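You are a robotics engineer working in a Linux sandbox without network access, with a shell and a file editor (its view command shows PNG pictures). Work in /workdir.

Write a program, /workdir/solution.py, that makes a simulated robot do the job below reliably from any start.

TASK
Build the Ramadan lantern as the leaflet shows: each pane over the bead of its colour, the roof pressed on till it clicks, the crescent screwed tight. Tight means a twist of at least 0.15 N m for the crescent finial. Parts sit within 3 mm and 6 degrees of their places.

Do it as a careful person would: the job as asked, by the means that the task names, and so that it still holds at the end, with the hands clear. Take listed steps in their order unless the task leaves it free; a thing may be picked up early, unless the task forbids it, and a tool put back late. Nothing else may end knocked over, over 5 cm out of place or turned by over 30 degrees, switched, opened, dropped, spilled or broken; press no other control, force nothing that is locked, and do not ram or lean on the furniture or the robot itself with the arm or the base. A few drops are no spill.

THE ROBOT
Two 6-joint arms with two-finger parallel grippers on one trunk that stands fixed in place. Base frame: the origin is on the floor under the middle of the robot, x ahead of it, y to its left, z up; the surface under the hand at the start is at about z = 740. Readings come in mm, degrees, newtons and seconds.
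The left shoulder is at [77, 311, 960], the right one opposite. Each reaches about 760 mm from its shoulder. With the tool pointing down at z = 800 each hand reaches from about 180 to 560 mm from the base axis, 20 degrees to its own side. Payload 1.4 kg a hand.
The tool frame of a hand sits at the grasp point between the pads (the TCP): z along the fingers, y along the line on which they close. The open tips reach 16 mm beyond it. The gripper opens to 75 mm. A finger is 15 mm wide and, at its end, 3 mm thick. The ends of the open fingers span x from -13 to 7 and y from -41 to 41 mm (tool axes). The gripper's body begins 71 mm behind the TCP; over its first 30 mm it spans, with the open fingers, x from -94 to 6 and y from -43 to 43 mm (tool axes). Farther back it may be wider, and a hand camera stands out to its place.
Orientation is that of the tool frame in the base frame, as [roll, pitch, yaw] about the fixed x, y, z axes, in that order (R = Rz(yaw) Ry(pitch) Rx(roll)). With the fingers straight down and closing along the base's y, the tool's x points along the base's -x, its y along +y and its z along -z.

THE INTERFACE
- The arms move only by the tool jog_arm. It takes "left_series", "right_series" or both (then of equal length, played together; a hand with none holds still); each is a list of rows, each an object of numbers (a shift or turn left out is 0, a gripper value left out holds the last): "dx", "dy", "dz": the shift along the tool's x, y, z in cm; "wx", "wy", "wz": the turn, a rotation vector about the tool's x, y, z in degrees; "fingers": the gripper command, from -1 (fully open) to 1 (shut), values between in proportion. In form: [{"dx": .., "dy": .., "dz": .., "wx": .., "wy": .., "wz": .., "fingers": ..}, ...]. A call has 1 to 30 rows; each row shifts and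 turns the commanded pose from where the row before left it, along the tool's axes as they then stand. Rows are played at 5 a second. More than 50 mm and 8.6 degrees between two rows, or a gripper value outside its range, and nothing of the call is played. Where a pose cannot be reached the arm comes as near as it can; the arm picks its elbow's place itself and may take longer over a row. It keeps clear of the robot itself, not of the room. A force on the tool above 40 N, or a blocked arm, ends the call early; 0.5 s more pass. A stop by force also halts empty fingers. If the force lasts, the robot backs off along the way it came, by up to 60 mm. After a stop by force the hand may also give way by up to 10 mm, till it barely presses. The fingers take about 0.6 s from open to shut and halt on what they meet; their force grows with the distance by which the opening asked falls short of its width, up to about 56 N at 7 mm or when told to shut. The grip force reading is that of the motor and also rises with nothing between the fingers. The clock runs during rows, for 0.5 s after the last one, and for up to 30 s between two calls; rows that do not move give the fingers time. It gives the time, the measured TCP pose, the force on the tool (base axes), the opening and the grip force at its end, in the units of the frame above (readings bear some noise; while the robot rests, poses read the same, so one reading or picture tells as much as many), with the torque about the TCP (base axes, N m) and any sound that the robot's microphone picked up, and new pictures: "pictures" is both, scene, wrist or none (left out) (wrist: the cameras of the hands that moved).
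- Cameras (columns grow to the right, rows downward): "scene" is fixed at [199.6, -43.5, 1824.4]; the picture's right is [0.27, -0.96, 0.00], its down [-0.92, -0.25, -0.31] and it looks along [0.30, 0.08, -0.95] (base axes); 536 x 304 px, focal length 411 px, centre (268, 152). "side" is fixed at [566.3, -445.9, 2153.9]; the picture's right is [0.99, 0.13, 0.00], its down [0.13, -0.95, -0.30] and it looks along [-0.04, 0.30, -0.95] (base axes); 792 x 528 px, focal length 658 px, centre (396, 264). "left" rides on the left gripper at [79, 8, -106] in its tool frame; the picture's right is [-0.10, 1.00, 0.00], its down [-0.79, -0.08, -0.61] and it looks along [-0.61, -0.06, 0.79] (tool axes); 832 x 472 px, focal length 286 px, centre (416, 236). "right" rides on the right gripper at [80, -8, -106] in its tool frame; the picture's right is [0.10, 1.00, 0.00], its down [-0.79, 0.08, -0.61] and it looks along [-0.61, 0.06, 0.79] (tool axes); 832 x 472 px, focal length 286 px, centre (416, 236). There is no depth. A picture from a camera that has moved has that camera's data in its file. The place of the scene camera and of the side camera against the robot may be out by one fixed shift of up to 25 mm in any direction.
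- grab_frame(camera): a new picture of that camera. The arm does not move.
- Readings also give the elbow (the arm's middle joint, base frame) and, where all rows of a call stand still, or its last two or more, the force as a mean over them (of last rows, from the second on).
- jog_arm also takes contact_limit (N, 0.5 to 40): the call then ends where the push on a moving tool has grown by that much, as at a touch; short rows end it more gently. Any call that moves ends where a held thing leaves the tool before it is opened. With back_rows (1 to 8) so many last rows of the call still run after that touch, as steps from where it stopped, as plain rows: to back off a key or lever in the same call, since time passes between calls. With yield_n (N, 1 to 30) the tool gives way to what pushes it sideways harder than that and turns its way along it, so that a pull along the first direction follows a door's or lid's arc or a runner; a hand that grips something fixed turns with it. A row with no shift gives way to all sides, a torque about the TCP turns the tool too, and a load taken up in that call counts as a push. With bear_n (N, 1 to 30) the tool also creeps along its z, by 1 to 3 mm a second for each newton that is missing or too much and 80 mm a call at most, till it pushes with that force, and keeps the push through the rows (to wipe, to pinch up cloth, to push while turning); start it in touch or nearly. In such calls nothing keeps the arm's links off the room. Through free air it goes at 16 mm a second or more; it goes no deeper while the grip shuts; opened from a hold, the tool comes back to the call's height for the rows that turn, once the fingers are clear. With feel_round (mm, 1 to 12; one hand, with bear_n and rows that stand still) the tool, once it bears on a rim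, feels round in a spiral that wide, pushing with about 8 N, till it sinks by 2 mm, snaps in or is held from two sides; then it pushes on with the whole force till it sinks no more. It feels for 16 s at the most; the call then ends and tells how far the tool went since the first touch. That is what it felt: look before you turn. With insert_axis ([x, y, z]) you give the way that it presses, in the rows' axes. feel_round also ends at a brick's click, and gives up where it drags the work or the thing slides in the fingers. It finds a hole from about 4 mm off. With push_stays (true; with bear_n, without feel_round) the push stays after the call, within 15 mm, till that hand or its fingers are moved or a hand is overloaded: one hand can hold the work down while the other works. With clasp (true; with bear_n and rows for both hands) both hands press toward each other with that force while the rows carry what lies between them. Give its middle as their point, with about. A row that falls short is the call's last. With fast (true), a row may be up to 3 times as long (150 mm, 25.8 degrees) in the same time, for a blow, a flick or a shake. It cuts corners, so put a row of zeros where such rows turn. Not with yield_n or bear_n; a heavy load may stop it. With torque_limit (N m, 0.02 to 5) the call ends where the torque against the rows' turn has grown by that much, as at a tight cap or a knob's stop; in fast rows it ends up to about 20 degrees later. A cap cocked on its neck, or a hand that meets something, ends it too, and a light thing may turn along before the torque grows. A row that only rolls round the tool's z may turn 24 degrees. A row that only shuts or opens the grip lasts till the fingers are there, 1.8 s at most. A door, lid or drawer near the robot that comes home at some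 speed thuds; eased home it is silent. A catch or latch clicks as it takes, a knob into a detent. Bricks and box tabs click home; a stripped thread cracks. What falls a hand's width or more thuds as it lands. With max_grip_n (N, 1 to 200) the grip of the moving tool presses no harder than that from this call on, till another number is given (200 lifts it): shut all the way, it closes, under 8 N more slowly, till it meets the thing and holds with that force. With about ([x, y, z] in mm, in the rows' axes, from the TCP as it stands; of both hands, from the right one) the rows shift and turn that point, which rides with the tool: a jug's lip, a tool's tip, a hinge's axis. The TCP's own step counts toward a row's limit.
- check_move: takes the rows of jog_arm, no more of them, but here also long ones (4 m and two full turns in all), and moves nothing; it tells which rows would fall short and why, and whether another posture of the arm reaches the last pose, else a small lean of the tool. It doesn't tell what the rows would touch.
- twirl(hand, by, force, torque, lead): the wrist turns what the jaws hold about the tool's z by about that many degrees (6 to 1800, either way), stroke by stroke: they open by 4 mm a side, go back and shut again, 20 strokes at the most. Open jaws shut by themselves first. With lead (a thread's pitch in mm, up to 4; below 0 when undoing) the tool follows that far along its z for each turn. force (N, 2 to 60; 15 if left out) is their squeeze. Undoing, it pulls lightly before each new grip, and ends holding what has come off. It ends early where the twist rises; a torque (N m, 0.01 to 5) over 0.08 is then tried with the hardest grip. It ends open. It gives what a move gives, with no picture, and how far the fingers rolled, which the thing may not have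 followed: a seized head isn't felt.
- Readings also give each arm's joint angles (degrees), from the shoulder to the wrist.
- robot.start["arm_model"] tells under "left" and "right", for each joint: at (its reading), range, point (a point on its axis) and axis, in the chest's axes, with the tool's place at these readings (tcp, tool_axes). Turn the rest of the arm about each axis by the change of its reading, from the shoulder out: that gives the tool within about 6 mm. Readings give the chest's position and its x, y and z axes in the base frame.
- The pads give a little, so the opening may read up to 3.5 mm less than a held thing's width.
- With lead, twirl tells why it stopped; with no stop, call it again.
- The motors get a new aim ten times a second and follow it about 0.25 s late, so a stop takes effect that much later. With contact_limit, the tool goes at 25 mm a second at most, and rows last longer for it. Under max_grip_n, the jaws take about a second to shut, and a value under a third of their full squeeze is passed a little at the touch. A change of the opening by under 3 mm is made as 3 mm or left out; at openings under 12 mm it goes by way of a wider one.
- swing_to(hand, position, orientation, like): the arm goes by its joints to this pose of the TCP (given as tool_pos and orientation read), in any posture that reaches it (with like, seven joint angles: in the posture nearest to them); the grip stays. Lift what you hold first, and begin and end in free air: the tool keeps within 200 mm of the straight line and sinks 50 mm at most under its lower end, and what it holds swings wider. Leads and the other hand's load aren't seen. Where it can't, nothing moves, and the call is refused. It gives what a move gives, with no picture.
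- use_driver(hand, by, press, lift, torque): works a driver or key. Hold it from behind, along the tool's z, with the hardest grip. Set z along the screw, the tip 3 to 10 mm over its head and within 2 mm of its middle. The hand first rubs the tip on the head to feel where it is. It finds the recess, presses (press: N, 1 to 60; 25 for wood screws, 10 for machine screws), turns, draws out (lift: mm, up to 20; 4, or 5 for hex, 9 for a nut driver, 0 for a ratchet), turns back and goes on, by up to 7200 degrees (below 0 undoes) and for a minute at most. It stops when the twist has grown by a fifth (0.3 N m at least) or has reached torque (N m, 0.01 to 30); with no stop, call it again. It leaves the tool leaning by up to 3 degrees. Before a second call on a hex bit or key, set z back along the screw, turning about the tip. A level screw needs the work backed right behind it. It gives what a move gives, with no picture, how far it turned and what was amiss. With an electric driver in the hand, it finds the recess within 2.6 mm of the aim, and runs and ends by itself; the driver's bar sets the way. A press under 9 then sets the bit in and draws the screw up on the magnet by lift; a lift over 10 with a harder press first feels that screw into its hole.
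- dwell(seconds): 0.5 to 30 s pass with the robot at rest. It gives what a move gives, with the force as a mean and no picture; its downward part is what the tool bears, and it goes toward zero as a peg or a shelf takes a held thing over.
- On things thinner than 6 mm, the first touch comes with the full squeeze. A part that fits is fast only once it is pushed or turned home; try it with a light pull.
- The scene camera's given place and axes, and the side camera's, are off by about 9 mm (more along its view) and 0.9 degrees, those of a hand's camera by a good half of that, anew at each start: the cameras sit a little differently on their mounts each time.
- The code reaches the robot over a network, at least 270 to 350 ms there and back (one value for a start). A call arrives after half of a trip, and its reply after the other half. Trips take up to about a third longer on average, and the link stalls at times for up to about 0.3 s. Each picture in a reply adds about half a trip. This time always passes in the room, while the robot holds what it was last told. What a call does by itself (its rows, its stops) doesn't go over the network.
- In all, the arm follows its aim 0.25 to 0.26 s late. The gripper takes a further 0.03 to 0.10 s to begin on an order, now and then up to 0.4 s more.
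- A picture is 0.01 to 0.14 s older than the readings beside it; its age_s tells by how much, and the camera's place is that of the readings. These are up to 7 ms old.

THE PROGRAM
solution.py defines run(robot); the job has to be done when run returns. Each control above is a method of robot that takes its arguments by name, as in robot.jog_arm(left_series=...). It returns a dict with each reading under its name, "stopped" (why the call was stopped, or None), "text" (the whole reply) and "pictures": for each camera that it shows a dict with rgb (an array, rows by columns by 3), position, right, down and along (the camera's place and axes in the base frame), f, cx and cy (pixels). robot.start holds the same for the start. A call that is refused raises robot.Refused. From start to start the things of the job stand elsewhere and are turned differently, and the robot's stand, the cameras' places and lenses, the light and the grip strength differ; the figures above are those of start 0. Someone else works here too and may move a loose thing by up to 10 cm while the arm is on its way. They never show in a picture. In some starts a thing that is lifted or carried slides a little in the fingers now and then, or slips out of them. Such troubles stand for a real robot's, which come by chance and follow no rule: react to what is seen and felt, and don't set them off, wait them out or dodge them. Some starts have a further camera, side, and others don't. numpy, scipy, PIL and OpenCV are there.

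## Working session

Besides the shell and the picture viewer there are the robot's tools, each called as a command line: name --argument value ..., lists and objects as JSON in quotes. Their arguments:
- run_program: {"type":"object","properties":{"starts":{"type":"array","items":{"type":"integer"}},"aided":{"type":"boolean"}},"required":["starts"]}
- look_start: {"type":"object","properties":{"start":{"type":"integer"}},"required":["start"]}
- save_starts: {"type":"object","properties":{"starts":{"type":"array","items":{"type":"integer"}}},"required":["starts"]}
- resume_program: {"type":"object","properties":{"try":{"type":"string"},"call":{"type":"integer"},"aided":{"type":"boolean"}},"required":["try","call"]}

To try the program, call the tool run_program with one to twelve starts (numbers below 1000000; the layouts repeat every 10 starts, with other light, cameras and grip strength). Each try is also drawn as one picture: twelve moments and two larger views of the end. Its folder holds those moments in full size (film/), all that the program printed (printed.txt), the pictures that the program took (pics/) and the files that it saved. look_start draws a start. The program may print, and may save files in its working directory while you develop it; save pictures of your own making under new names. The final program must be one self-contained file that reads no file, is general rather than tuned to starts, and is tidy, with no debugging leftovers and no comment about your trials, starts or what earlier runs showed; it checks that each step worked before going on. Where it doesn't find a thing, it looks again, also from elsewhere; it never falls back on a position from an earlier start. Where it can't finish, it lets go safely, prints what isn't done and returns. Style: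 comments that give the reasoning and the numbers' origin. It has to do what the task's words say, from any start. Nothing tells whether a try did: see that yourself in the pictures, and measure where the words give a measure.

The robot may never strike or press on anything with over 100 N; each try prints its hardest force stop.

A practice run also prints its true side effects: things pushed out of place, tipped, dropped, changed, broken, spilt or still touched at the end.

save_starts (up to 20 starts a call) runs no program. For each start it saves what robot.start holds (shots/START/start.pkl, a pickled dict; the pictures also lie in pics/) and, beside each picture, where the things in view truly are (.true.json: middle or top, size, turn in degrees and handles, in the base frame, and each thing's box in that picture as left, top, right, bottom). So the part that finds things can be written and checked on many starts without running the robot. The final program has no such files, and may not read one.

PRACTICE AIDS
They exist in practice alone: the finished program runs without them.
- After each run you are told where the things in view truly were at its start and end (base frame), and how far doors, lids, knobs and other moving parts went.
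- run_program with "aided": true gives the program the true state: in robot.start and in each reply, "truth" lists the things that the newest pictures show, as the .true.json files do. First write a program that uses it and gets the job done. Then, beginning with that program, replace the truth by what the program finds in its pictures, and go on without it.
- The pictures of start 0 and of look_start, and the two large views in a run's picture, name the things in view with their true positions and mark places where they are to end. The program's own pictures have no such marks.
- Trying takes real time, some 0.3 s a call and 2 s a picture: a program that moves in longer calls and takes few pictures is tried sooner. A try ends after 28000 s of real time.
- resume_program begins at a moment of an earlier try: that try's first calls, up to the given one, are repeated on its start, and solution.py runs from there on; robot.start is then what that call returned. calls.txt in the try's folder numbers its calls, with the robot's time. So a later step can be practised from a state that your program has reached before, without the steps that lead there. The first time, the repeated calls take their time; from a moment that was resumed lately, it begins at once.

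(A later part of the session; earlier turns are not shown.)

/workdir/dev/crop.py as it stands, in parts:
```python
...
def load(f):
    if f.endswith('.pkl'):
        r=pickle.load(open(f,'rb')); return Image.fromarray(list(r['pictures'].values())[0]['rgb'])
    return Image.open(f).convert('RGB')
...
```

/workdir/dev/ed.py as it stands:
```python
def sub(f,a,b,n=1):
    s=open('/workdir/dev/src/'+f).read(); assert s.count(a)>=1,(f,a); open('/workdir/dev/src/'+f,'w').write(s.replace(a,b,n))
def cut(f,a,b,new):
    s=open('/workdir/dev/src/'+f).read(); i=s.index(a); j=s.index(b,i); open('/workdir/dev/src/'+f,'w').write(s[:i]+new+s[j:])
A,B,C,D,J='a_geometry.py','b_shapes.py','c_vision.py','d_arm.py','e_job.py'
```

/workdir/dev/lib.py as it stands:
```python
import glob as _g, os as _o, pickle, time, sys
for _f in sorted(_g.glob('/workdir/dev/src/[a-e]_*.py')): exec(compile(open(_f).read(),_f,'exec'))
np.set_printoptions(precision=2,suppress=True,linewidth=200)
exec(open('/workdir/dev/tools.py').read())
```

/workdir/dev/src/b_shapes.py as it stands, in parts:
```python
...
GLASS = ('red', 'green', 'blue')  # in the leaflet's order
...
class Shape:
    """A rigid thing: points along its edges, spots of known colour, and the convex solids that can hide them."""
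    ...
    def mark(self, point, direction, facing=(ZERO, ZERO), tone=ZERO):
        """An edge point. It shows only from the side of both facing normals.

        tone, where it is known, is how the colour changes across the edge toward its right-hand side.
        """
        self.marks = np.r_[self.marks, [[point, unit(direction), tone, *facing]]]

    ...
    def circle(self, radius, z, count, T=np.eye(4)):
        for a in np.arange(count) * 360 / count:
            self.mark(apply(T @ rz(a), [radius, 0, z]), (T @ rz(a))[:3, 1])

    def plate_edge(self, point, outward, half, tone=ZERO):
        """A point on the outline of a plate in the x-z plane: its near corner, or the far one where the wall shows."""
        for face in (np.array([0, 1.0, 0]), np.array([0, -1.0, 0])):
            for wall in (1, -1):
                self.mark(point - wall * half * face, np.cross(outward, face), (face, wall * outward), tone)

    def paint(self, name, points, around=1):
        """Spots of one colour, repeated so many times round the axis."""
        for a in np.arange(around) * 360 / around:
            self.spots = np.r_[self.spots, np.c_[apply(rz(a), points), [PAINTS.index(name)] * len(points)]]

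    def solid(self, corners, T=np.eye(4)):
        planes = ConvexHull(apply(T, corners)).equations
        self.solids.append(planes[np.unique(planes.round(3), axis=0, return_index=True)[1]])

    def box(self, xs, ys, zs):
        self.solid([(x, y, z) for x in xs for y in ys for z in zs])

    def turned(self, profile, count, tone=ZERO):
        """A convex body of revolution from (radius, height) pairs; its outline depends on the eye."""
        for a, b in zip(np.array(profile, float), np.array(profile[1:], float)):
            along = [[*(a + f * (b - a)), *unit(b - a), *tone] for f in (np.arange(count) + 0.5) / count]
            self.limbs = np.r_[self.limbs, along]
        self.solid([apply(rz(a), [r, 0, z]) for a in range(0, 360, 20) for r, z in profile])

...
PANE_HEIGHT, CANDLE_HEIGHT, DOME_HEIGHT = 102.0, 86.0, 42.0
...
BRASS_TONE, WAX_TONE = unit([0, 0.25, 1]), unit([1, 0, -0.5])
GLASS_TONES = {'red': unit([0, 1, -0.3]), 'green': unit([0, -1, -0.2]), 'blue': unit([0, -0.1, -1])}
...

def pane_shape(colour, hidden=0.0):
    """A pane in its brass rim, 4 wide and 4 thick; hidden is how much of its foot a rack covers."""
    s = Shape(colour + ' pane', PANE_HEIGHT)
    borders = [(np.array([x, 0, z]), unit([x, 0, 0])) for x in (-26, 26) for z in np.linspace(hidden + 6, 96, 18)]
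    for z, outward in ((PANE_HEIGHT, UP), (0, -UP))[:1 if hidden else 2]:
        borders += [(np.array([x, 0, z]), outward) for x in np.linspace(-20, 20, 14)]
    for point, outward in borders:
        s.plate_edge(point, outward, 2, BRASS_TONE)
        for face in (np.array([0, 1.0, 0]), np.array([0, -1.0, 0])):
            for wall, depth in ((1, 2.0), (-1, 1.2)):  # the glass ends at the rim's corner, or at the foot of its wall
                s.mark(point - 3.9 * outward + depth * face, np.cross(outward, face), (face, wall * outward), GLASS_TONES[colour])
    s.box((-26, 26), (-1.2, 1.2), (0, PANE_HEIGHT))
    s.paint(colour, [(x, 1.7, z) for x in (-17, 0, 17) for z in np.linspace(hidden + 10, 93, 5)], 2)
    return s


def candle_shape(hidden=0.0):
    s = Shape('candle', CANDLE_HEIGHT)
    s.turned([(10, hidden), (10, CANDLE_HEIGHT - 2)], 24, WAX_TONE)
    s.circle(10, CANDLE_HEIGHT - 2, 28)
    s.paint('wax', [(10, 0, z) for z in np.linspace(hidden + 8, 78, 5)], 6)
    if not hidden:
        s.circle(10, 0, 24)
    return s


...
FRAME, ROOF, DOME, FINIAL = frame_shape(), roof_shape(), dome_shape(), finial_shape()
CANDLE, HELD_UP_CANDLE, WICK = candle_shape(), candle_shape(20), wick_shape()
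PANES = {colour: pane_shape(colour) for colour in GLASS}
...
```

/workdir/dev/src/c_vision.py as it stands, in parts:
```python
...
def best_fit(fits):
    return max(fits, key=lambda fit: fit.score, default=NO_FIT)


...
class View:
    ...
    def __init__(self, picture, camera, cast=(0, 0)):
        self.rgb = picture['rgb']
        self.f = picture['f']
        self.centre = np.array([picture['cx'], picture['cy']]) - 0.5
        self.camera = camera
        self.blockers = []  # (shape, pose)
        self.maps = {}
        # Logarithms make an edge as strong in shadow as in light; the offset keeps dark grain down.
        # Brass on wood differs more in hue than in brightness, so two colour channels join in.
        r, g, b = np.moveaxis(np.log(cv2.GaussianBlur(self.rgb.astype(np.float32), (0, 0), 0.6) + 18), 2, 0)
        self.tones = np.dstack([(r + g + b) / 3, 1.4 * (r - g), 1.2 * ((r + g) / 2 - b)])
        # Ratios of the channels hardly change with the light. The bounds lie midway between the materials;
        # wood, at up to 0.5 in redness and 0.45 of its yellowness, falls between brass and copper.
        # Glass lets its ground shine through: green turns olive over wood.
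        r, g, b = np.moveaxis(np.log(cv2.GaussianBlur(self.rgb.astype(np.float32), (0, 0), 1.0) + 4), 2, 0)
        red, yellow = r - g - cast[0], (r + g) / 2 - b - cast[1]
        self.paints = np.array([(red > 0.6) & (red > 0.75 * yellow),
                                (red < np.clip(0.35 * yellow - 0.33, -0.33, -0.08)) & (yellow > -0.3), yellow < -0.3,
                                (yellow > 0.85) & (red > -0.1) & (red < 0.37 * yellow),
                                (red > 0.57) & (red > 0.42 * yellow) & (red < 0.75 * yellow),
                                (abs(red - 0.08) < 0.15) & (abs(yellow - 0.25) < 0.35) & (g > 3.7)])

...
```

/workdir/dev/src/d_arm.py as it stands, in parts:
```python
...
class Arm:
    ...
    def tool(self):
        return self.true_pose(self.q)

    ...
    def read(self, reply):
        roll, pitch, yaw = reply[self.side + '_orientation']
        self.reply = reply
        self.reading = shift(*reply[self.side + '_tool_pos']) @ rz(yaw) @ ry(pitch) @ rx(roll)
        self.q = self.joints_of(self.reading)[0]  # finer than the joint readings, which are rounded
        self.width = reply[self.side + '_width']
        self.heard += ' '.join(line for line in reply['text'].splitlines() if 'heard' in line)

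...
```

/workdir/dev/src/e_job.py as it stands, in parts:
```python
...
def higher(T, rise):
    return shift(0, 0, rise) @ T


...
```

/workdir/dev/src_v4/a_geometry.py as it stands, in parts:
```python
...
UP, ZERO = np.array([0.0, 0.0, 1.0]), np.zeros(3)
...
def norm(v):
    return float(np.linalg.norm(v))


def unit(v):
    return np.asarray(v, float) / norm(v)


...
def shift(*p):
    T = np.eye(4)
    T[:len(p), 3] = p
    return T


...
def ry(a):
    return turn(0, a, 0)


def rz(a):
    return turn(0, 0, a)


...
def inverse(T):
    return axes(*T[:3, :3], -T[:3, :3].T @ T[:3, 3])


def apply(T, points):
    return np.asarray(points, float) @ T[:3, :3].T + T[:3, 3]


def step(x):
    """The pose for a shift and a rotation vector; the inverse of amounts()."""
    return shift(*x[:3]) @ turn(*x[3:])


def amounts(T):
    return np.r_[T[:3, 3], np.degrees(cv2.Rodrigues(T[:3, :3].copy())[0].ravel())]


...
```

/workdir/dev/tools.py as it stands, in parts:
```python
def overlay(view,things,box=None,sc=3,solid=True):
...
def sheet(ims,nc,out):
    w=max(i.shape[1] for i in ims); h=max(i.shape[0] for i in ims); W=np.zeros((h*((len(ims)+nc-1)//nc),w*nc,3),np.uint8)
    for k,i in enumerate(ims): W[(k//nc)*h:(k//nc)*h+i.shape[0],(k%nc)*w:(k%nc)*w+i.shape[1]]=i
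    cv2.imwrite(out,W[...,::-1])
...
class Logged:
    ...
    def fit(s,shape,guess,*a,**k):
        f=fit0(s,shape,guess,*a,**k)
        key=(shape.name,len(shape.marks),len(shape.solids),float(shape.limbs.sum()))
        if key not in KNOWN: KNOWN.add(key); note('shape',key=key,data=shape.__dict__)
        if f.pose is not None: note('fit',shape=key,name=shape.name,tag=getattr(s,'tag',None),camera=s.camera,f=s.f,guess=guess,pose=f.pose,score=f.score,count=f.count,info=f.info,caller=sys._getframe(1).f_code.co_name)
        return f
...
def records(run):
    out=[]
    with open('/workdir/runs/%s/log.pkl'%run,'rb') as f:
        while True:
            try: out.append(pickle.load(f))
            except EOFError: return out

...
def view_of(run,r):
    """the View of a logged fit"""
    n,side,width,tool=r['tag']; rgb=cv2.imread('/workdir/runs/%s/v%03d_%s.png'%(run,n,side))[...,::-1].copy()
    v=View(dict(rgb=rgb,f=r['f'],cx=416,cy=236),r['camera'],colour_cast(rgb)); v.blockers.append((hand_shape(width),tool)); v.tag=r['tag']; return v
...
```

View /workdir/pics/m.png

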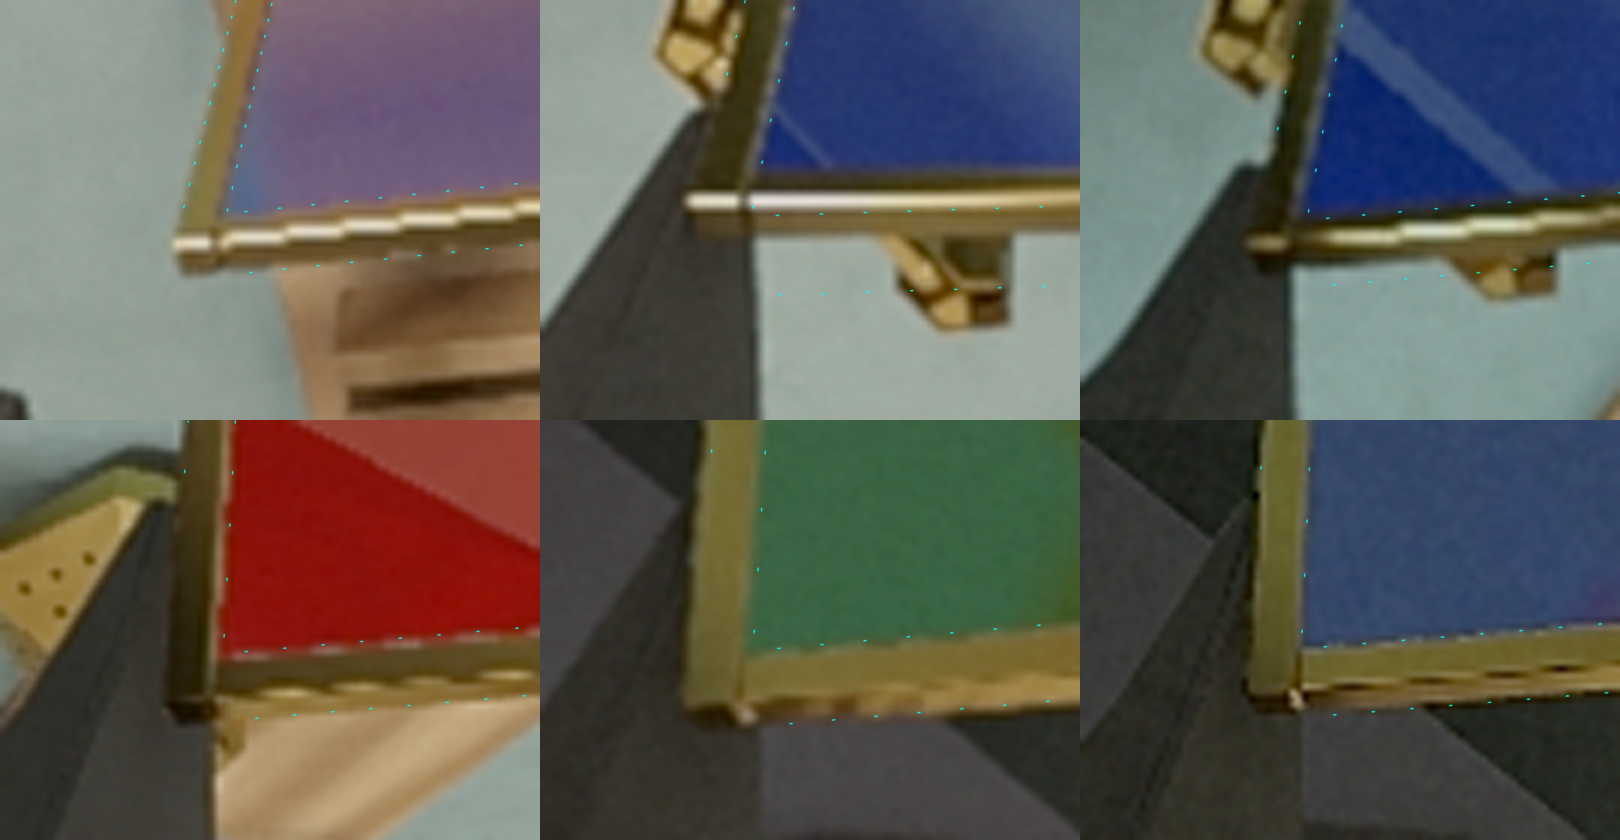

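```bash
cd /workdir/dev; cat > i4.py <<'E'
# collect the first held picture of each held part (and one more), with the pose as gripped
from lib import *
import glob
S=[]
for d in sorted(glob.glob('/workdir/runs/032_start*'))+sorted(glob.glob('/workdir/runs/028_start*')):
    run=d.split('/')[-1]; R=records(run); G={}
    for r in R:
        if r['kind']=='fit' and r['caller']=='view' and r.get('tag') and r['name'] not in('hand','frame'): G.setdefault(r['call'],[]).append(r)
    last=None
    for c,F in G.items():
        r=F[0]; tool=r['tag'][3]; g=inverse(tool)@r['guess']
        if last is not None and r['name']==last and c-lc<14: lc=c; n+=1
        else: n=0; g0=g
        last=r['name']; lc=c
        if n in(0,2): S.append((run,c,r['name'],g0,{k:r[k] for k in('tag','f','camera','pose','score')}))
pickle.dump(S,open('held.pkl','wb')); import collections; print(collections.Counter(s[2] for s in S))
E
python i4.py; cat > i5.py <<'E'
from lib import *
S=pickle.load(open('held.pkl','rb')); ims=[]
for key in sys.argv[1:]:
    run,c,name,g,r=[s for s in S if s[0].endswith(key.split(':')[0]) and s[1]==int(key.split(':')[1])][0]
    v=view_of(run,r); tool=r['tag'][3]; s=PANES[name.split()[0]]; t=time.time()
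    fits=[v.fit(s,T,4,(3,1.5,3,2,6,3),pivot=inverse(T)@tool) for T in [tool@shift(x,0,z)@ry(a)@g for x in(-10,-5,0,5,10) for z in(-10,-5,0,5,10) for a in(-6,0,6)]]
    print(key,(time.time()-t)/75,amounts(g))
    fits.sort(key=lambda f:-f.score)
    for f in fits[:12:2]: print('  %.2f'%f.score,f.count,amounts(inverse(tool)@f.pose@inverse(g)),(f.pose-r['pose'])[:3,3])
    ims.append(overlay(v,[(s,fits[0].pose)],sc=3))
sheet(ims,len(ims),'../pics/m.png')
E
python i5.py 146:227 141:244 144:205
```

```text
Counter({'red pane': 54, 'green pane': 50, 'blue pane': 45, 'candle': 32, 'roof': 20})
146:227 0.008572374979654948 [   6.6    -0.62   99.84 -125.31 -125.47    3.3 ]
  0.62 121 [ 0.4   0.05 -0.41  0.5   0.99  4.75] [ 0.06 -0.03  0.46]
  0.62 123 [0.66 0.14 3.61 0.72 0.3  5.14] [ 0.56 -1.09 -3.59]
  0.62 121 [ 0.43  0.11 -0.44  0.55  1.07  4.59] [-0.08  0.09  0.49]
  0.62 123 [1.   0.19 3.09 0.73 0.19 5.13] [ 0.48 -0.94 -3.09]
  0.61 121 [-0.3  -0.08  0.72  0.46  1.32  4.68] [ 0.14 -0.2  -0.62]
  0.61 123 [0.28 0.08 4.32 0.76 0.47 5.07] [ 0.56 -1.25 -4.27]
141:244 0.007455577850341797 [  13.91    0.58   98.27 -123.11 -123.33    9.09]
  0.65 124 [ 1.47 -0.18  8.74 -1.24  1.8  -1.37] [ 1.12 -1.86 -5.38]
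  0.64 124 [ 1.55 -0.18  8.43 -1.27  1.82 -1.46] [ 1.04 -1.74 -5.08]
  0.64 124 [ 1.84 -0.09  8.07 -0.91  0.21 -0.99] [ 2.32 -3.88 -4.84]
  0.64 124 [ 0.92 -0.2   9.55 -1.2   2.06 -0.95] [ 1.26 -2.03 -6.09]
  0.64 124 [ 2.65 -0.07  6.57 -1.01 -0.07 -1.67] [ 2.03 -3.43 -3.47]
  0.63 125 [ 2.31 -0.22  7.12 -1.43  1.51 -2.05] [ 0.84 -1.36 -3.9 ]
144:205 0.007262805302937826 [  14.22   -0.5    97.94 -123.19 -122.42    8.71]
  0.64 120 [-0.13  0.13 -4.5  -0.37  1.55 -1.57] [-0.26  0.36  4.53]
  0.64 121 [ 0.03  0.16  0.57 -0.11  1.49 -0.21] [ 0.09 -0.18 -0.51]
  0.63 120 [ 0.28  0.13 -5.06 -0.41  1.42 -1.83] [-0.42  0.57  5.02]
  0.63 122 [ 1.66  0.23  4.04  0.05 -0.26 -0.25] [ 1.04 -1.82 -4.22]
  0.63 120 [ 0.29  0.16 -5.07 -0.37  1.39 -1.74] [-0.41  0.53  5.03]
  0.63 120 [ 0.11  0.16  0.1  -0.15  1.51 -0.41] [-0.01 -0.04 -0.06]
```

View /workdir/pics/m.png

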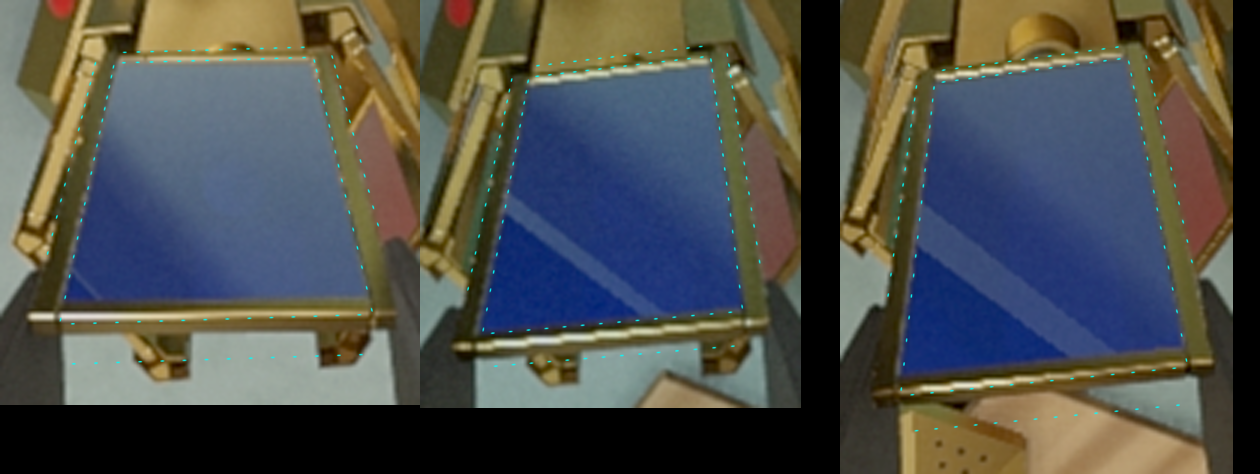

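```bash
cd /workdir/dev; cat > i6.py <<'E'
from lib import *
S=[s for s in pickle.load(open('held.pkl','rb')) if 'pane' in s[2]]
def shape(colour,p):
    ho,ht,ws,wt,di,dg,xo,zo=p
    s=Shape('p',102)
    borders=[(np.array([x*xo,0,z]),unit([x,0,0]),ho,ws) for x in(-1,1) for z in np.linspace(6,96,18)]
    for z,outward in((102-zo,UP),(zo,-UP)): borders+=[(np.array([x,0,z]),outward,ht,wt-zo) for x in np.linspace(-20,20,14)]
    M=[]
    for point,outward,half,w in borders:
        for face in(np.array([0,1.,0]),np.array([0,-1.,0])):
            for wall,depth in((1,di),(-1,dg)):
                d=np.cross(outward,face)
                M.append([point-wall*half*face,d,BRASS_TONE,face,wall*outward]); M.append([point-w*outward+depth*face,d,GLASS_TONES[colour],face,wall*outward])
    s.marks=np.array(M); s.box((-25,25),(-.3,.3),(1,101)); return s
D=[]
for run,c,name,g,r in S[::2]:
    v=view_of(run,r); del v.paints; D.append([v,name.split()[0],r['tag'][3],r['pose'],g])
def ev(p,wide=False):
    sh={c:shape(c,p) for c in GLASS}; out=[]
    for d in D:
        v,c,tool,T,g=d
        f=best_fit(v.fit(sh[c],T,3 if wide else 1.5,(4,2,4,2,6,3),pivot=inverse(T)@tool) for T in ([T]+[tool@shift(x,0,z)@g for x in(-5,0,5) for z in(-6,0,6)] if wide else [T]))
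        if wide: d[3]=f.pose
        out.append(f.score)
    return np.array(out)
p=np.array([2,2,3.9,3.9,2,1.2,26,0.]); print(ev(p,True).mean())
for it,h in enumerate((.5,.3,.2,.1)):
    best=ev(p,True).mean(); best=ev(p).mean()
    for k in range(8):
        for sgn in(1,-1):
            while True:
                q=p.copy(); q[k]+=sgn*h; e=ev(q).mean()
                if e>best+1e-4: best,p=e,q
                else: break
    print(p,best,flush=True)
print(np.sort(ev(p,True)))
E
python i6.py
```

```text
0.8305799058747304
[ 0.5  1.5  3.9  3.4  1.5  0.7 26.   0. ] 0.87613967125264
[-0.4  1.5  3.9  3.4  1.5  0.4 26.3  0. ] 0.8883140542843732
[-0.4  1.5  3.9  3.4  1.5  0.4 26.3  0. ] 0.8891747381888218
[-0.5  1.5  3.9  3.4  1.5  0.3 26.3  0. ] 0.8895092264059925
[0.67 0.74 0.74 0.76 0.76 0.76 0.78 0.79 0.79 0.8  0.81 0.81 0.81 0.83 0.83 0.83 0.84 0.84 0.84 0.85 0.85 0.86 0.86 0.86 0.87 0.87 0.87 0.87 0.88 0.88 0.88 0.89 0.89 0.89 0.9  0.9  0.9  0.9  0.9
 0.9  0.9  0.91 0.91 0.91 0.92 0.92 0.92 0.93 0.93 0.93 0.94 0.95 0.95 0.95 0.95 0.96 0.96 0.96 0.96 0.97 0.97 0.97 0.97 0.97 0.97 0.97 0.97 0.97 0.98 0.98 0.98 0.98 0.98 0.99 0.99]
```

```bash
cd /workdir/dev; python - <<'E'
src=open('i6.py').read().split("p=np.array([2,2")[0]
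exec(src)
ev([-.4,1.5,3.9,3.4,1.5,.4,26.3,0],True)
for p in ([-.4,1.5,3.9,3.4,1.5,.4,26.3,0],[1.5,1.5,3.9,3.4,1.5,.4,26,0],[1,1.5,3.9,3.4,1.5,.4,26,0],[.5,1.5,3.9,3.4,1.5,.4,26,0],[0,1.5,3.9,3.4,1.5,.4,26,0],[1.5,1.5,3.6,3.6,1.5,.4,26,0],[1.5,1.5,3.5,3.5,1.5,.5,26,0],[1.5,1.5,3.5,3.5,1.5,.5,25.8,0],[1.5,1.5,3.3,3.4,1.5,.5,25.6,0],[1.2,1.2,3.6,3.6,1.5,.4,26,0],[1.5,1.5,3.6,3.6,1.5,.4,26,-.3],[1.5,1.5,3.7,3.4,1.5,.4,26,0]):
    print(p,round(ev(p,True).mean(),4))
E
```

```text
[-0.4, 1.5, 3.9, 3.4, 1.5, 0.4, 26.3, 0] 0.8904
[1.5, 1.5, 3.9, 3.4, 1.5, 0.4, 26, 0] 0.8609
[1, 1.5, 3.9, 3.4, 1.5, 0.4, 26, 0] 0.8724
[0.5, 1.5, 3.9, 3.4, 1.5, 0.4, 26, 0] 0.8809
[0, 1.5, 3.9, 3.4, 1.5, 0.4, 26, 0] 0.8855
[1.5, 1.5, 3.6, 3.6, 1.5, 0.4, 26, 0] 0.8819
[1.5, 1.5, 3.5, 3.5, 1.5, 0.5, 26, 0] 0.8862
[1.5, 1.5, 3.5, 3.5, 1.5, 0.5, 25.8, 0] 0.8863
[1.5, 1.5, 3.3, 3.4, 1.5, 0.5, 25.6, 0] 0.8853
[1.2, 1.2, 3.6, 3.6, 1.5, 0.4, 26, 0] 0.8848
[1.5, 1.5, 3.6, 3.6, 1.5, 0.4, 26, -0.3] 0.876
[1.5, 1.5, 3.7, 3.4, 1.5, 0.4, 26, 0] 0.8772
```

```bash
cd /workdir/dev; cp -r src src_v5; cat > p1.py <<'E'
from ed import *
# the pane's rim as calibrated
cut(B,'def pane_shape','def candle_shape','''def pane_shape(colour, hidden=0.0):
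    """A pane, 1 thick, in its brass rim, 3.5 wide and 3 thick; hidden is how much of its foot a rack covers."""
    s = Shape(colour + ' pane', PANE_HEIGHT)
    borders = [(np.array([x, 0, z]), unit([x, 0, 0])) for x in (-26, 26) for z in np.linspace(hidden + 6, 96, 18)]
    for z, outward in ((PANE_HEIGHT, UP), (0, -UP))[:1 if hidden else 2]:
        borders += [(np.array([x, 0, z]), outward) for x in np.linspace(-20, 20, 14)]
    for point, outward in borders:
        s.plate_edge(point, outward, 1.5, BRASS_TONE)
        for face in (np.array([0, 1.0, 0]), np.array([0, -1.0, 0])):
            for wall, depth in ((1, 1.5), (-1, 0.5)):  # the glass ends at the rim's corner, or at the foot of its wall
                s.mark(point - 3.5 * outward + depth * face, np.cross(outward, face), (face, wall * outward),
                       GLASS_TONES[colour])
    s.box((-26, 26), (-0.5, 0.5), (0, PANE_HEIGHT))
    s.paint(colour, [(x, 1, z) for x in (-17, 0, 17) for z in np.linspace(hidden + 10, 93, 5)], 2)
    return s


''')
sub(C,'''        # Glass lets its ground shine through: green turns olive over wood.''','''        # Glass lets its ground shine through: over wood, green turns olive and blue turns mauve.''')
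sub(C,'''& (yellow > -0.3), yellow < -0.3,
''','''& (yellow > -0.3),
                                (yellow < np.clip(red - 0.22, -0.3, 0.1)) & (red < 0.6),
''')
E
python p1.py; cat > i7.py <<'E'
from lib import *
S=pickle.load(open('held.pkl','rb'))
SH={s.name:s for s in (ROOF,DOME,FINIAL,CANDLE,*PANES.values())}
out=[]
for run,c,name,g,r in S:
    v=view_of(run,r); tool=r['tag'][3]; s=SH[name]
    def fit(T): return v.fit(s,T,4,(2,1.5,2,2,5,3),pivot=inverse(T)@tool)
    first=fit(tool@g)
    def off(f): 
        x=amounts(inverse(tool)@f.pose@inverse(g)); return norm(x[:3])/250+norm(x[3:])/400
    def pick(starts):
        fs=[f for f in map(fit,starts) if f.count>.7*first.count]; f=max([first]+fs,key=lambda f:f.score-off(f)); 
        return f if f is first else fit(f.pose)
    big=pick([tool@shift(x,0,z)@ry(a)@g for x in(-8,-4,0,4,8) for z in(-8,-4,0,4,8,12) for a in(0,-6,6)])
    dice=np.random.default_rng(0)
    rnd=pick([tool@step(dice.normal(0,1,6)*[4,0,6,0,9,0])@g for _ in range(50)])
    d=lambda f:(f.pose-big.pose)[:3,3]
    out.append((name,first.score,big.score,rnd.score,norm(d(first)[:2]),norm(d(rnd)[:2])))
    if max(out[-1][4:])>1.5 or abs(d(rnd)[2])>2.5 or big.score<.72: print(run[-3:],c,name,'%.2f %.2f %.2f'%out[-1][1:4],amounts(inverse(tool)@big.pose@inverse(g)),d(first),d(rnd),flush=True)
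for n in SH:
    o=np.array([x[1:] for x in out if x[0]==n])
    if len(o): print(n,len(o),o.mean(0))
E
python i7.py | cut -c1-170
```

```text
134 77 red pane 0.80 0.81 0.80 [-1.98 -0.45  2.05 -0.1   0.37  0.05] [2.18 0.35 1.15] [2.22 0.36 1.09]
134 211 blue pane 0.70 0.71 0.71 [-0.93 -0.23  1.82 -0.55  1.53 -1.03] [-0.1   0.13  0.52] [-0.01  0.02  0.06]
140 43 candle 0.70 0.72 0.71 [-0.41 -0.22  0.94  0.3  -0.55 -0.17] [-0.29  0.33  0.7 ] [-0.05  0.06  0.13]
140 109 red pane 0.70 0.96 0.96 [ 2.44 -0.2   5.7   0.12  0.53  0.18] [-2.08  2.61  4.98] [-0.02  0.02  0.04]
140 121 red pane 0.70 0.95 0.95 [ 2.46 -0.29  5.71 -0.05  0.31 -0.02] [-1.9   2.67  4.98] [-0.02  0.02  0.05]
141 151 red pane 0.79 0.95 0.96 [ 3.51 -0.66  8.2  -0.49 -0.9   0.1 ] [-3.13 -0.37  4.92] [ 0.08  0.01 -0.15]
141 162 red pane 0.76 0.95 0.94 [ 3.67 -0.73  7.93 -0.62 -1.01  0.08] [-3.09 -0.28  5.28] [ 0.04  0.   -0.07]
141 244 blue pane 0.63 0.73 0.73 [ 1.37 -0.35 10.7  -1.27  1.83 -1.66] [-1.12  1.81  5.34] [-0.01  0.   -0.  ]
141 255 blue pane 0.54 0.62 0.62 [ 2.01 -0.35  9.52 -1.55  1.53 -2.08] [-0.41  0.25  5.65] [ 0.05 -0.12 -0.32]
142 50 candle 0.74 0.85 0.80 [-3.77 -0.14 -8.51 -0.35 -0.13  0.26] [  1.38  -2.61 -10.24] [ 1.45 -2.61 -4.36]
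142 170 green pane 0.67 0.86 0.85 [-4.26 -0.34 -2.73 -0.16 -0.4  -1.13] [-0.93 -1.92 -2.82] [0.07 0.08 0.15]
142 211 blue pane 0.67 0.68 0.68 [-2.68 -0.33  3.   -0.16  1.66 -0.24] [-0.19  0.23  0.73] [ 0.01 -0.04 -0.09]
143 46 candle 0.66 0.66 0.65 [-1.41 -0.63  0.16 -0.4  -0.97  0.36] [-0.21  0.28  0.56] [ 0.01  0.01 -0.01]
143 48 candle 0.58 0.75 0.74 [-1.5  -0.3   0.36 -0.19 -0.97  0.21] [-4.81  6.42  1.2 ] [-0.04  0.06  0.13]
143 80 red pane 0.69 0.96 0.96 [ 3.38 -0.3   4.65 -0.15 -1.85  0.38] [1.28 3.3  5.41] [0.01 0.01 0.02]
143 92 red pane 0.70 0.93 0.93 [ 3.34 -0.26  4.72  0.01 -1.84  0.46] [1.3  3.01 5.56] [-0.    0.02  0.03]
144 41 candle 0.65 0.65 0.62 [-1.74 -0.14 -0.4  -0.34 -1.32  0.25] [0. 0. 0.] [ 0.39 -0.41 -0.76]
144 51 candle 0.76 0.77 0.78 [-2.53 -0.21 -4.19 -0.54 -0.75  0.36] [ 1.2  -1.78 -3.88] [ 1.57 -2.15 -4.8 ]
144 205 blue pane 0.71 0.72 0.72 [ 0.35 -0.08  0.76 -0.37  1.25 -2.22] [ 0.02 -0.06  0.3 ] [-0.01  0.03 -0.02]
144 213 blue pane 0.71 0.70 0.70 [ 1.32 -0.1  -0.36 -0.43  0.72 -2.46] [-0.04 -0.09 -0.66] [-0.02 -0.02 -0.16]
145 38 candle 0.70 0.70 0.70 [ 0.13 -0.1   0.68  0.22 -0.7  -0.17] [0. 0. 0.] [ 0.11 -0.15 -0.27]
145 71 red pane 0.60 0.81 0.81 [ 0.46 -0.1  12.13 -0.13 -0.7  -0.44] [-1.53  2.77  6.95] [-0.    0.03  0.07]
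145 166 green pane 0.70 0.96 0.96 [-5.44 -0.5  -4.8  -0.53  0.5  -0.41] [ 3.49  0.28 -4.26] [ 0.02  0.01 -0.02]
145 168 green pane 0.65 0.95 0.95 [-5.65 -0.5  -4.51 -0.59  0.41 -0.56] [ 4.28  0.31 -5.11] [ 0.03  0.01 -0.06]
146 45 candle 0.66 0.74 0.74 [-1.08  0.13  2.41  0.52  0.15 -0.32] [-2.75  3.03  0.94] [-0.05  0.03  0.08]
146 227 blue pane 0.60 0.67 0.67 [0.2  0.18 5.88 0.95 0.34 6.17] [-0.51  0.69  1.79] [0.   0.01 0.13]
146 229 blue pane 0.63 0.64 0.64 [0.74 0.17 5.1  0.77 0.11 6.21] [0.01 0.57 1.39] [ 0.02 -0.07 -0.13]
147 39 candle 0.58 0.53 0.52 [-2.47 -2.57  3.35 -1.7  -0.17  1.99] [-0.88  1.24  2.36] [ 0.07 -0.08 -0.2 ]
147 41 candle 0.65 0.66 0.64 [-0.75  0.05  2.3  -0.63  2.8   0.4 ] [-0.4   0.59  1.09] [0.01 0.02 0.02]
147 110 red pane 0.73 0.70 0.73 [-1.19 -0.73 -0.83 -0.57 -2.01 -1.62] [ 0.22 -0.04  0.07] [0.04 0.03 0.29]
147 322 blue pane 0.66 0.68 0.67 [ 0.85 -0.58 -0.15 -0.95 -1.69 -1.84] [ 0.01 -0.26 -0.35] [ 0.04 -0.09 -0.16]
148 39 candle 0.75 0.88 0.88 [-1.02  0.05  1.61 -0.1  -1.02  0.06] [-5.62 -0.45  0.75] [ 0.05  0.   -0.09]
149 37 candle 0.46 0.58 0.62 [ 9.9  -0.62 11.76 -1.2  -0.68  0.29] [-1.87  1.89 13.11] [-7.37  7.87 24.77]
149 44 candle 0.26 0.58 0.59 [ 4.52 -0.02  0.79 -0.37 13.18  0.38] [  9.56 -13.94   3.86] [ 0.22 -0.26 -0.78]
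150 39 candle 0.72 0.74 0.70 [ 1.28 -0.86 -1.65  0.1  -1.83  0.08] [ 0.15 -0.28 -0.57] [-0.7   1.54  2.66]
130 61 candle 0.82 0.93 0.93 [-1.36  0.1   5.68  0.16 -1.77  1.48] [-3.51  1.17  1.88] [-0.18  0.04  0.04]
131 56 candle 0.56 0.59 0.61 [ 0.94  0.22  2.13 -0.17 -5.83  1.46] [ 4.19  0.58 -8.36] [-0.12  0.22  0.25]
133 55 candle 0.51 0.58 0.59 [-4.07  0.04  7.23 -0.01  1.14 -0.02] [-5.69  0.59  7.  ] [-10.51   0.81  13.25]
134 198 red pane 0.82 0.84 0.82 [-2.66 -0.53  2.91 -0.43  0.62 -0.61] [2.05 0.23 1.49] [2.05 0.23 1.49]
134 200 red pane 0.80 0.83 0.80 [-2.34 -0.55  2.5  -0.53  0.47 -0.8 ] [2.12 0.24 1.26] [2.12 0.24 1.26]
134 363 blue pane 0.75 0.70 0.70 [-1.51 -0.55  2.11 -2.23  2.15 -3.28] [ 2.01 -2.48  0.43] [ 0.03 -0.02 -0.07]
134 405 blue pane 0.55 0.85 0.85 [-3.64  0.34 -6.03  1.29  0.04 -0.7 ] [-2.68  0.6   2.68] [ 0.   -0.   -0.02]
136 58 candle 0.55 0.49 0.64 [ 6.06 -0.31  2.54  0.05 -7.38  0.4 ] [ 8.12 -1.79 -7.64] [ 4.79 -0.76 -5.84]
137 54 candle 0.66 0.70 0.66 [-0.04 -1.28 -0.57  0.84  0.33 -1.44] [ 0.11 -0.13  0.15] [ 0.11 -0.13  0.15]
138 58 candle 0.68 0.68 0.68 [ 0.34  0.08  0.38  0.64 -1.25 -0.46] [0. 0. 0.] [0. 0. 0.]
138 60 candle 0.65 0.81 0.82 [ 0.51  0.08  0.21  0.68 -1.41 -0.38] [-4.34  5.09  0.15] [ 0.21 -0.24 -0.47]
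139 67 candle 0.57 0.60 0.58 [ 3.34 -1.33  8.85  0.73 -1.01 -0.8 ] [-0.78  1.67  7.19] [-0.71  1.47  6.38]
roof 20 [0.89 0.89 0.89 0.01 0.01]
candle 32 [0.69 0.73 0.73 2.53 1.22]
red pane 54 [0.86 0.89 0.89 0.67 0.16]
green pane 50 [0.84 0.88 0.88 0.27 0.03]
blue pane 45 [0.82 0.84 0.84 0.36 0.05]
```

```bash
cd /workdir/dev; cat > i8.py <<'E'
from lib import *
S=pickle.load(open('held.pkl','rb')); ims=[]
for key in sys.argv[1:]:
    run,c,name,g,r=[s for s in S if s[0].endswith(key.split(':')[0]) and s[1]==int(key.split(':')[1])][0]
    v=view_of(run,r); tool=r['tag'][3]; s=CANDLE; dice=np.random.default_rng(0)
    f=best_fit(v.fit(s,T,4,(2,1.5,2,2,5,3),pivot=inverse(T)@tool) for T in [tool@step(dice.normal(0,1,6)*[3,0,4,0,5,0])@g for _ in range(50)])
    print(key,round(f.score,2),f.count,amounts(inverse(tool)@f.pose@inverse(g)))
    ims.append(overlay(v,[(s,f.pose)],box=(365,95,465,255),sc=3))
sheet(ims,5,'../pics/m.png')
E
python i8.py 140:43 142:50 143:46 144:41 146:45 147:39 149:37 149:44 133:55 139:67
```

```text
140:43 0.72 63 [-0.34 -0.23  0.99  0.28 -0.63 -0.17]
142:50 0.8 59 [-5.92 -0.34 -5.91 -0.34  1.17  0.34]
143:46 0.69 65 [-1.92 -0.28  0.98 -0.15 -0.71  0.14]
144:41 0.66 64 [-3.21 -0.19  1.45 -0.34 -0.56  0.24]
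146:45 0.74 65 [-0.69  0.04  1.9   0.42 -0.12 -0.28]
147:39 0.6 65 [ 1.47 -1.57 -0.77 -1.43 -2.66  0.78]
149:37 0.55 67 [ 1.62 -0.46 -0.42 -0.41 10.43  0.37]
149:44 0.6 73 [ 5.45  0.92  3.34  0.73  9.72 -0.44]
133:55 0.57 35 [ 3.07 -0.31 -3.3  -0.1  -0.89  1.1 ]
139:67 0.58 75 [ 3.53 -0.49  2.52  0.19 -0.9  -0.6 ]
```

View /workdir/pics/m.png

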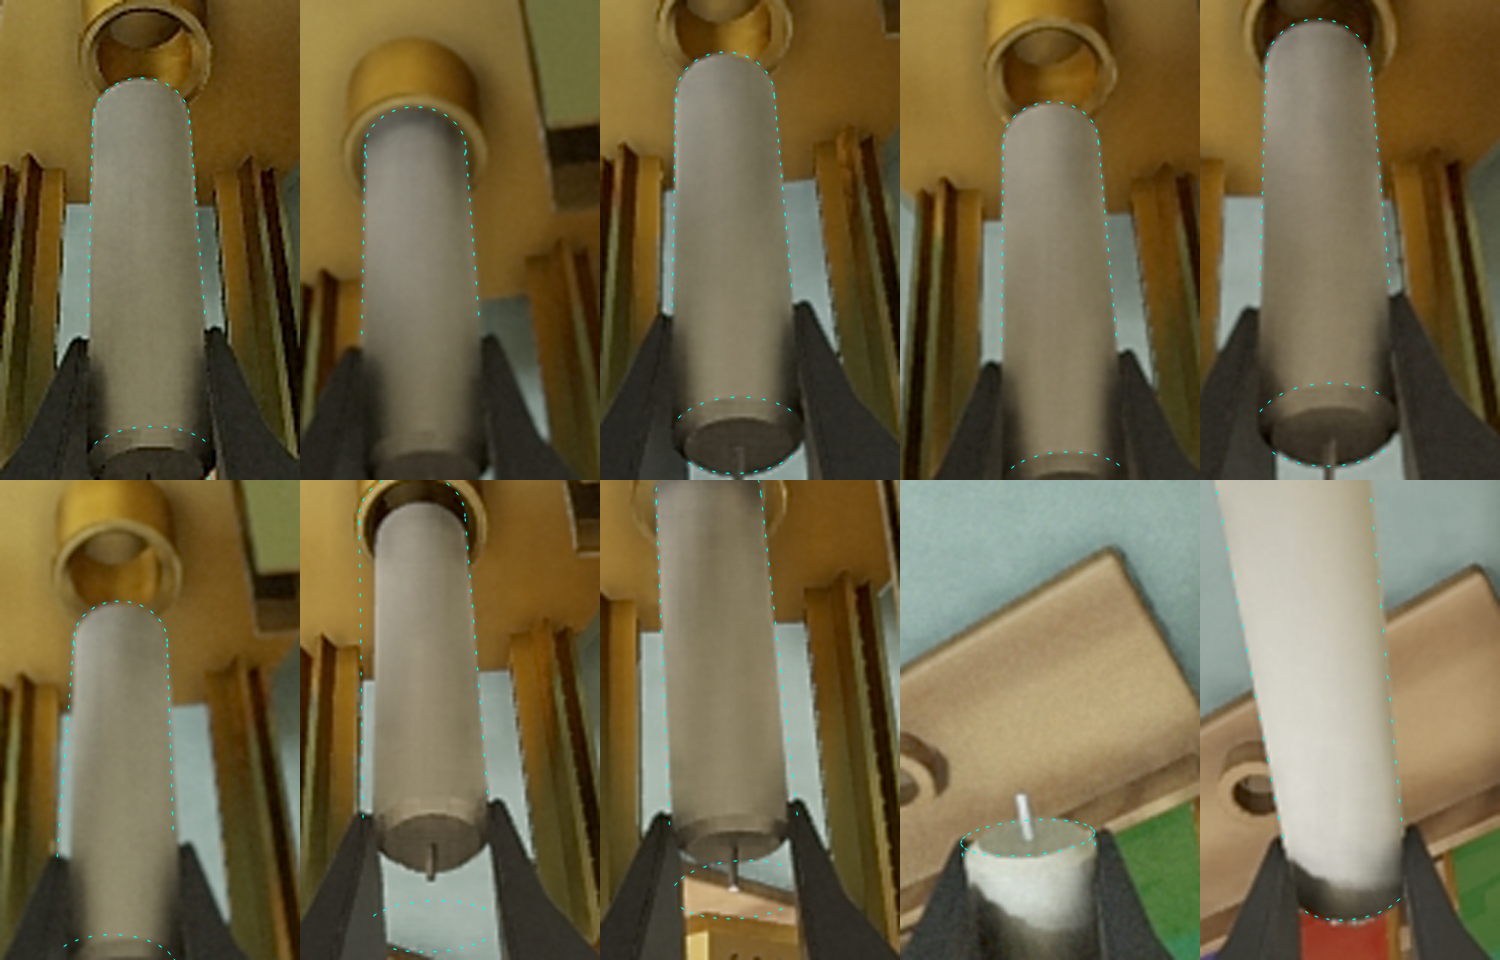

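```bash
cd /workdir/dev; cat > i9.py <<'E'
from lib import *
S=[s for s in pickle.load(open('held.pkl','rb')) if s[2]=='candle']
def shape(r,z1,z2,tone=WAX_TONE):
    s=Shape('candle',86); s.turned([(10,0),(10,z1)],24,tone); s.circle(10,z1,28 if not r else 16); s.circle(10,0,24)
    if r: s.circle(r,z2,24); s.solids=[]; s.solid([apply(rz(a),[q,0,z]) for a in range(0,360,20) for q,z in((10,0),(10,z1),(r,z2))])
    return s
D=[(view_of(run,r),r['tag'][3],g,run[-3:],c) for run,c,name,g,r in S]
def search(s,v,tool,g):
    dice=np.random.default_rng(0)
    def fit(T): return v.fit(s,T,4,(2,1.5,2,2,5,3),pivot=inverse(T)@tool)
    first=fit(tool@g)
    fs=[fit(higher(tool@step(dice.normal(0,1,6)*[3,0,3,0,8,0])@g,-slid)) for slid in (-5,0,6,12,18)*10]
    return best_fit([first]+[f for f in fs if f.count>.8*first.count])
for p in ((0,84,86),(8.5,84,86),(8,84,86),(9,84,86),(8.5,84.5,86),(8.5,83,85)):
    s=shape(*p); F=[search(s,v,tool,g) for v,tool,g,_,_ in D]; print(p,round(np.mean([f.score for f in F]),3))
    if p in((0,84,86),(8.5,84,86)): print(' '.join('%s:%d %.2f %s'%(d[3],d[4],f.score,amounts(inverse(d[1])@f.pose@inverse(d[2]))[[0,2,4]].round(0)) for d,f in zip(D,F)))
E
python i9.py
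```

```text
(0, 84, 86) 0.739
134:37 0.78 [-1.  3. -1.] 134:45 0.83 [ 1. -6. -4.] 140:43 0.71 [-1. -2.  1.] 140:45 0.81 [-1.  1. -0.] 141:64 0.88 [ 3. -2. -5.] 141:77 0.87 [-0.  1. -3.] 142:38 0.80 [-1.  2. -1.] 142:50 0.84 [-5. -7.  0.] 143:46 0.69 [-2.  1. -1.] 143:48 0.75 [-2.  1. -1.] 144:41 0.66 [-3.  1. -1.] 144:51 0.77 [-4. -3. -2.] 145:38 0.70 [ 0.  1. -1.] 145:46 0.79 [-0.  1. -2.] 146:36 0.71 [ 3. -2. -3.] 146:45 0.73 [-1.  3.  0.] 147:39 0.59 [ 3. -2. -3.] 147:41 0.68 [-3.  4. -0.] 148:37 0.90 [-1.  2. -1.] 148:39 0.88 [-1.  2. -1.] 149:37 0.66 [ 4. 20. -1.] 149:44 0.60 [ 5.  5. 10.] 150:39 0.74 [ 2. -2. -2.] 150:47 0.87 [-2. -2.  0.] 130:61 0.92 [-2.  7. -2.] 131:56 0.60 [ 3. -2. -6.] 133:55 0.57 [ 2. -3. -0.] 136:58 0.66 [ 3.  9. -8.] 137:54 0.66 [-0. -0. -0.] 138:58 0.68 [ 0.  0. -1.] 138:60 0.79 [ 2. -1. -2.] 139:67 0.58 [ 4.  2. -1.]
(8.5, 84, 86) 0.72
134:37 0.75 [-5.  8.  2.] 134:45 0.80 [ 1. -3. -5.] 140:43 0.72 [-3.  4.  1.] 140:45 0.82 [-1.  3.  3.] 141:64 0.82 [-4.  7.  0.] 141:77 0.82 [ 1. -3. -6.] 142:38 0.76 [ 4. -2. -5.] 142:50 0.76 [ 4. -1. -7.] 143:46 0.69 [-4.  4.  1.] 143:48 0.74 [-4.  4.  1.] 144:41 0.63 [ 3. -4. -5.] 144:51 0.75 [ 3. -3. -6.] 145:38 0.67 [-3.  5.  1.] 145:46 0.76 [ 4. -2. -5.] 146:36 0.70 [ 2. -4. -2.] 146:45 0.69 [ 4. -2. -4.] 147:39 0.57 [ 5. -3. -5.] 147:41 0.67 [-4.  7.  5.] 148:37 0.79 [-2.  4.  3.] 148:39 0.80 [ 1. -3. -2.] 149:37 0.62 [ 9. 12. -4.] 149:44 0.60 [ 2.  4. 13.] 150:39 0.73 [ 4. -3. -4.] 150:47 0.83 [ 1. -4. -5.] 130:61 0.87 [-3.  8. -3.] 131:56 0.65 [ 5. -9. -4.] 133:55 0.57 [-4.  3.  5.] 136:58 0.68 [ 3.  4. -6.] 137:54 0.74 [-0. -5.  4.] 138:58 0.66 [-3.  5.  1.] 138:60 0.77 [-3.  5.  1.] 139:67 0.58 [ 4.  3. -1.]
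(8, 84, 86) 0.754
(9, 84, 86) 0.707
(8.5, 84.5, 86) 0.714
(8.5, 83, 85) 0.729
```

```bash
cd /workdir/dev; python - <<'E'
src=open('i9.py').read().split("for p in ((0")[0]
exec(src)
D=D[:24]
def shape(r,z1,z2,R=10,z0=0,n=16):
    s=Shape('candle',86); s.turned([(R,z0),(R,z1)],24,WAX_TONE); s.circle(R,z1,n); s.circle(R,z0,24)
    s.circle(r,z2,24); s.solids=[]; s.solid([apply(rz(a),[q,0,z]) for a in range(0,360,20) for q,z in((R,z0),(R,z1),(r,z2))])
    return s
for p in ((8,84,86),(7.5,84,86),(7,84,86),(8,83,86),(7.5,83,86),(8,82,85),(8,83,85),(8,84,87),(8,85,87),(8,84,86,9.7),(8,84,86,10.2),(7.5,83.5,86,9.8)):
    s=shape(*p); F=[search(s,v,tool,g) for v,tool,g,_,_ in D]; X=np.array([amounts(inverse(d[1])@f.pose@inverse(d[2]))[[0,2,4]] for d,f in zip(D,F)])
    print(p,round(np.mean([f.score for f in F]),3),np.median(X,0),np.median(abs(X-np.median(X,0)),0),flush=True)
E
```

```text
(8, 84, 86) 0.764 [-1.92  3.07  0.02] [0.9  1.25 0.56]
(7.5, 84, 86) 0.777 [-0.56  1.83 -1.11] [0.74 1.05 0.59]
(7, 84, 86) 0.758 [ 1.2  -0.71 -2.44] [1.2  1.44 0.42]
(8, 83, 86) 0.743 [-2.38  3.54  0.13] [1.07 1.67 0.9 ]
(7.5, 83, 86) 0.75 [-0.51  1.61 -1.46] [0.53 1.32 0.84]
(8, 82, 85) 0.755 [-2.71  2.57  0.63] [0.74 1.12 0.6 ]
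(8, 83, 85) 0.778 [-2.56  2.17  0.25] [0.79 1.3  0.61]
(8, 84, 87) 0.73 [-0.55  2.88 -0.65] [2.71 4.16 1.68]
(8, 85, 87) 0.748 [-1.28  3.32 -0.5 ] [1.72 2.03 1.32]
(8, 84, 86, 9.7) 0.72 [ 0.84 -0.36 -0.34] [1.72 2.48 3.36]
(8, 84, 86, 10.2) 0.791 [-3.26  4.67  0.17] [0.79 1.42 0.38]
(7.5, 83.5, 86, 9.8) 0.741 [ 0.39 -0.33 -1.52] [0.59 0.97 0.6 ]
```

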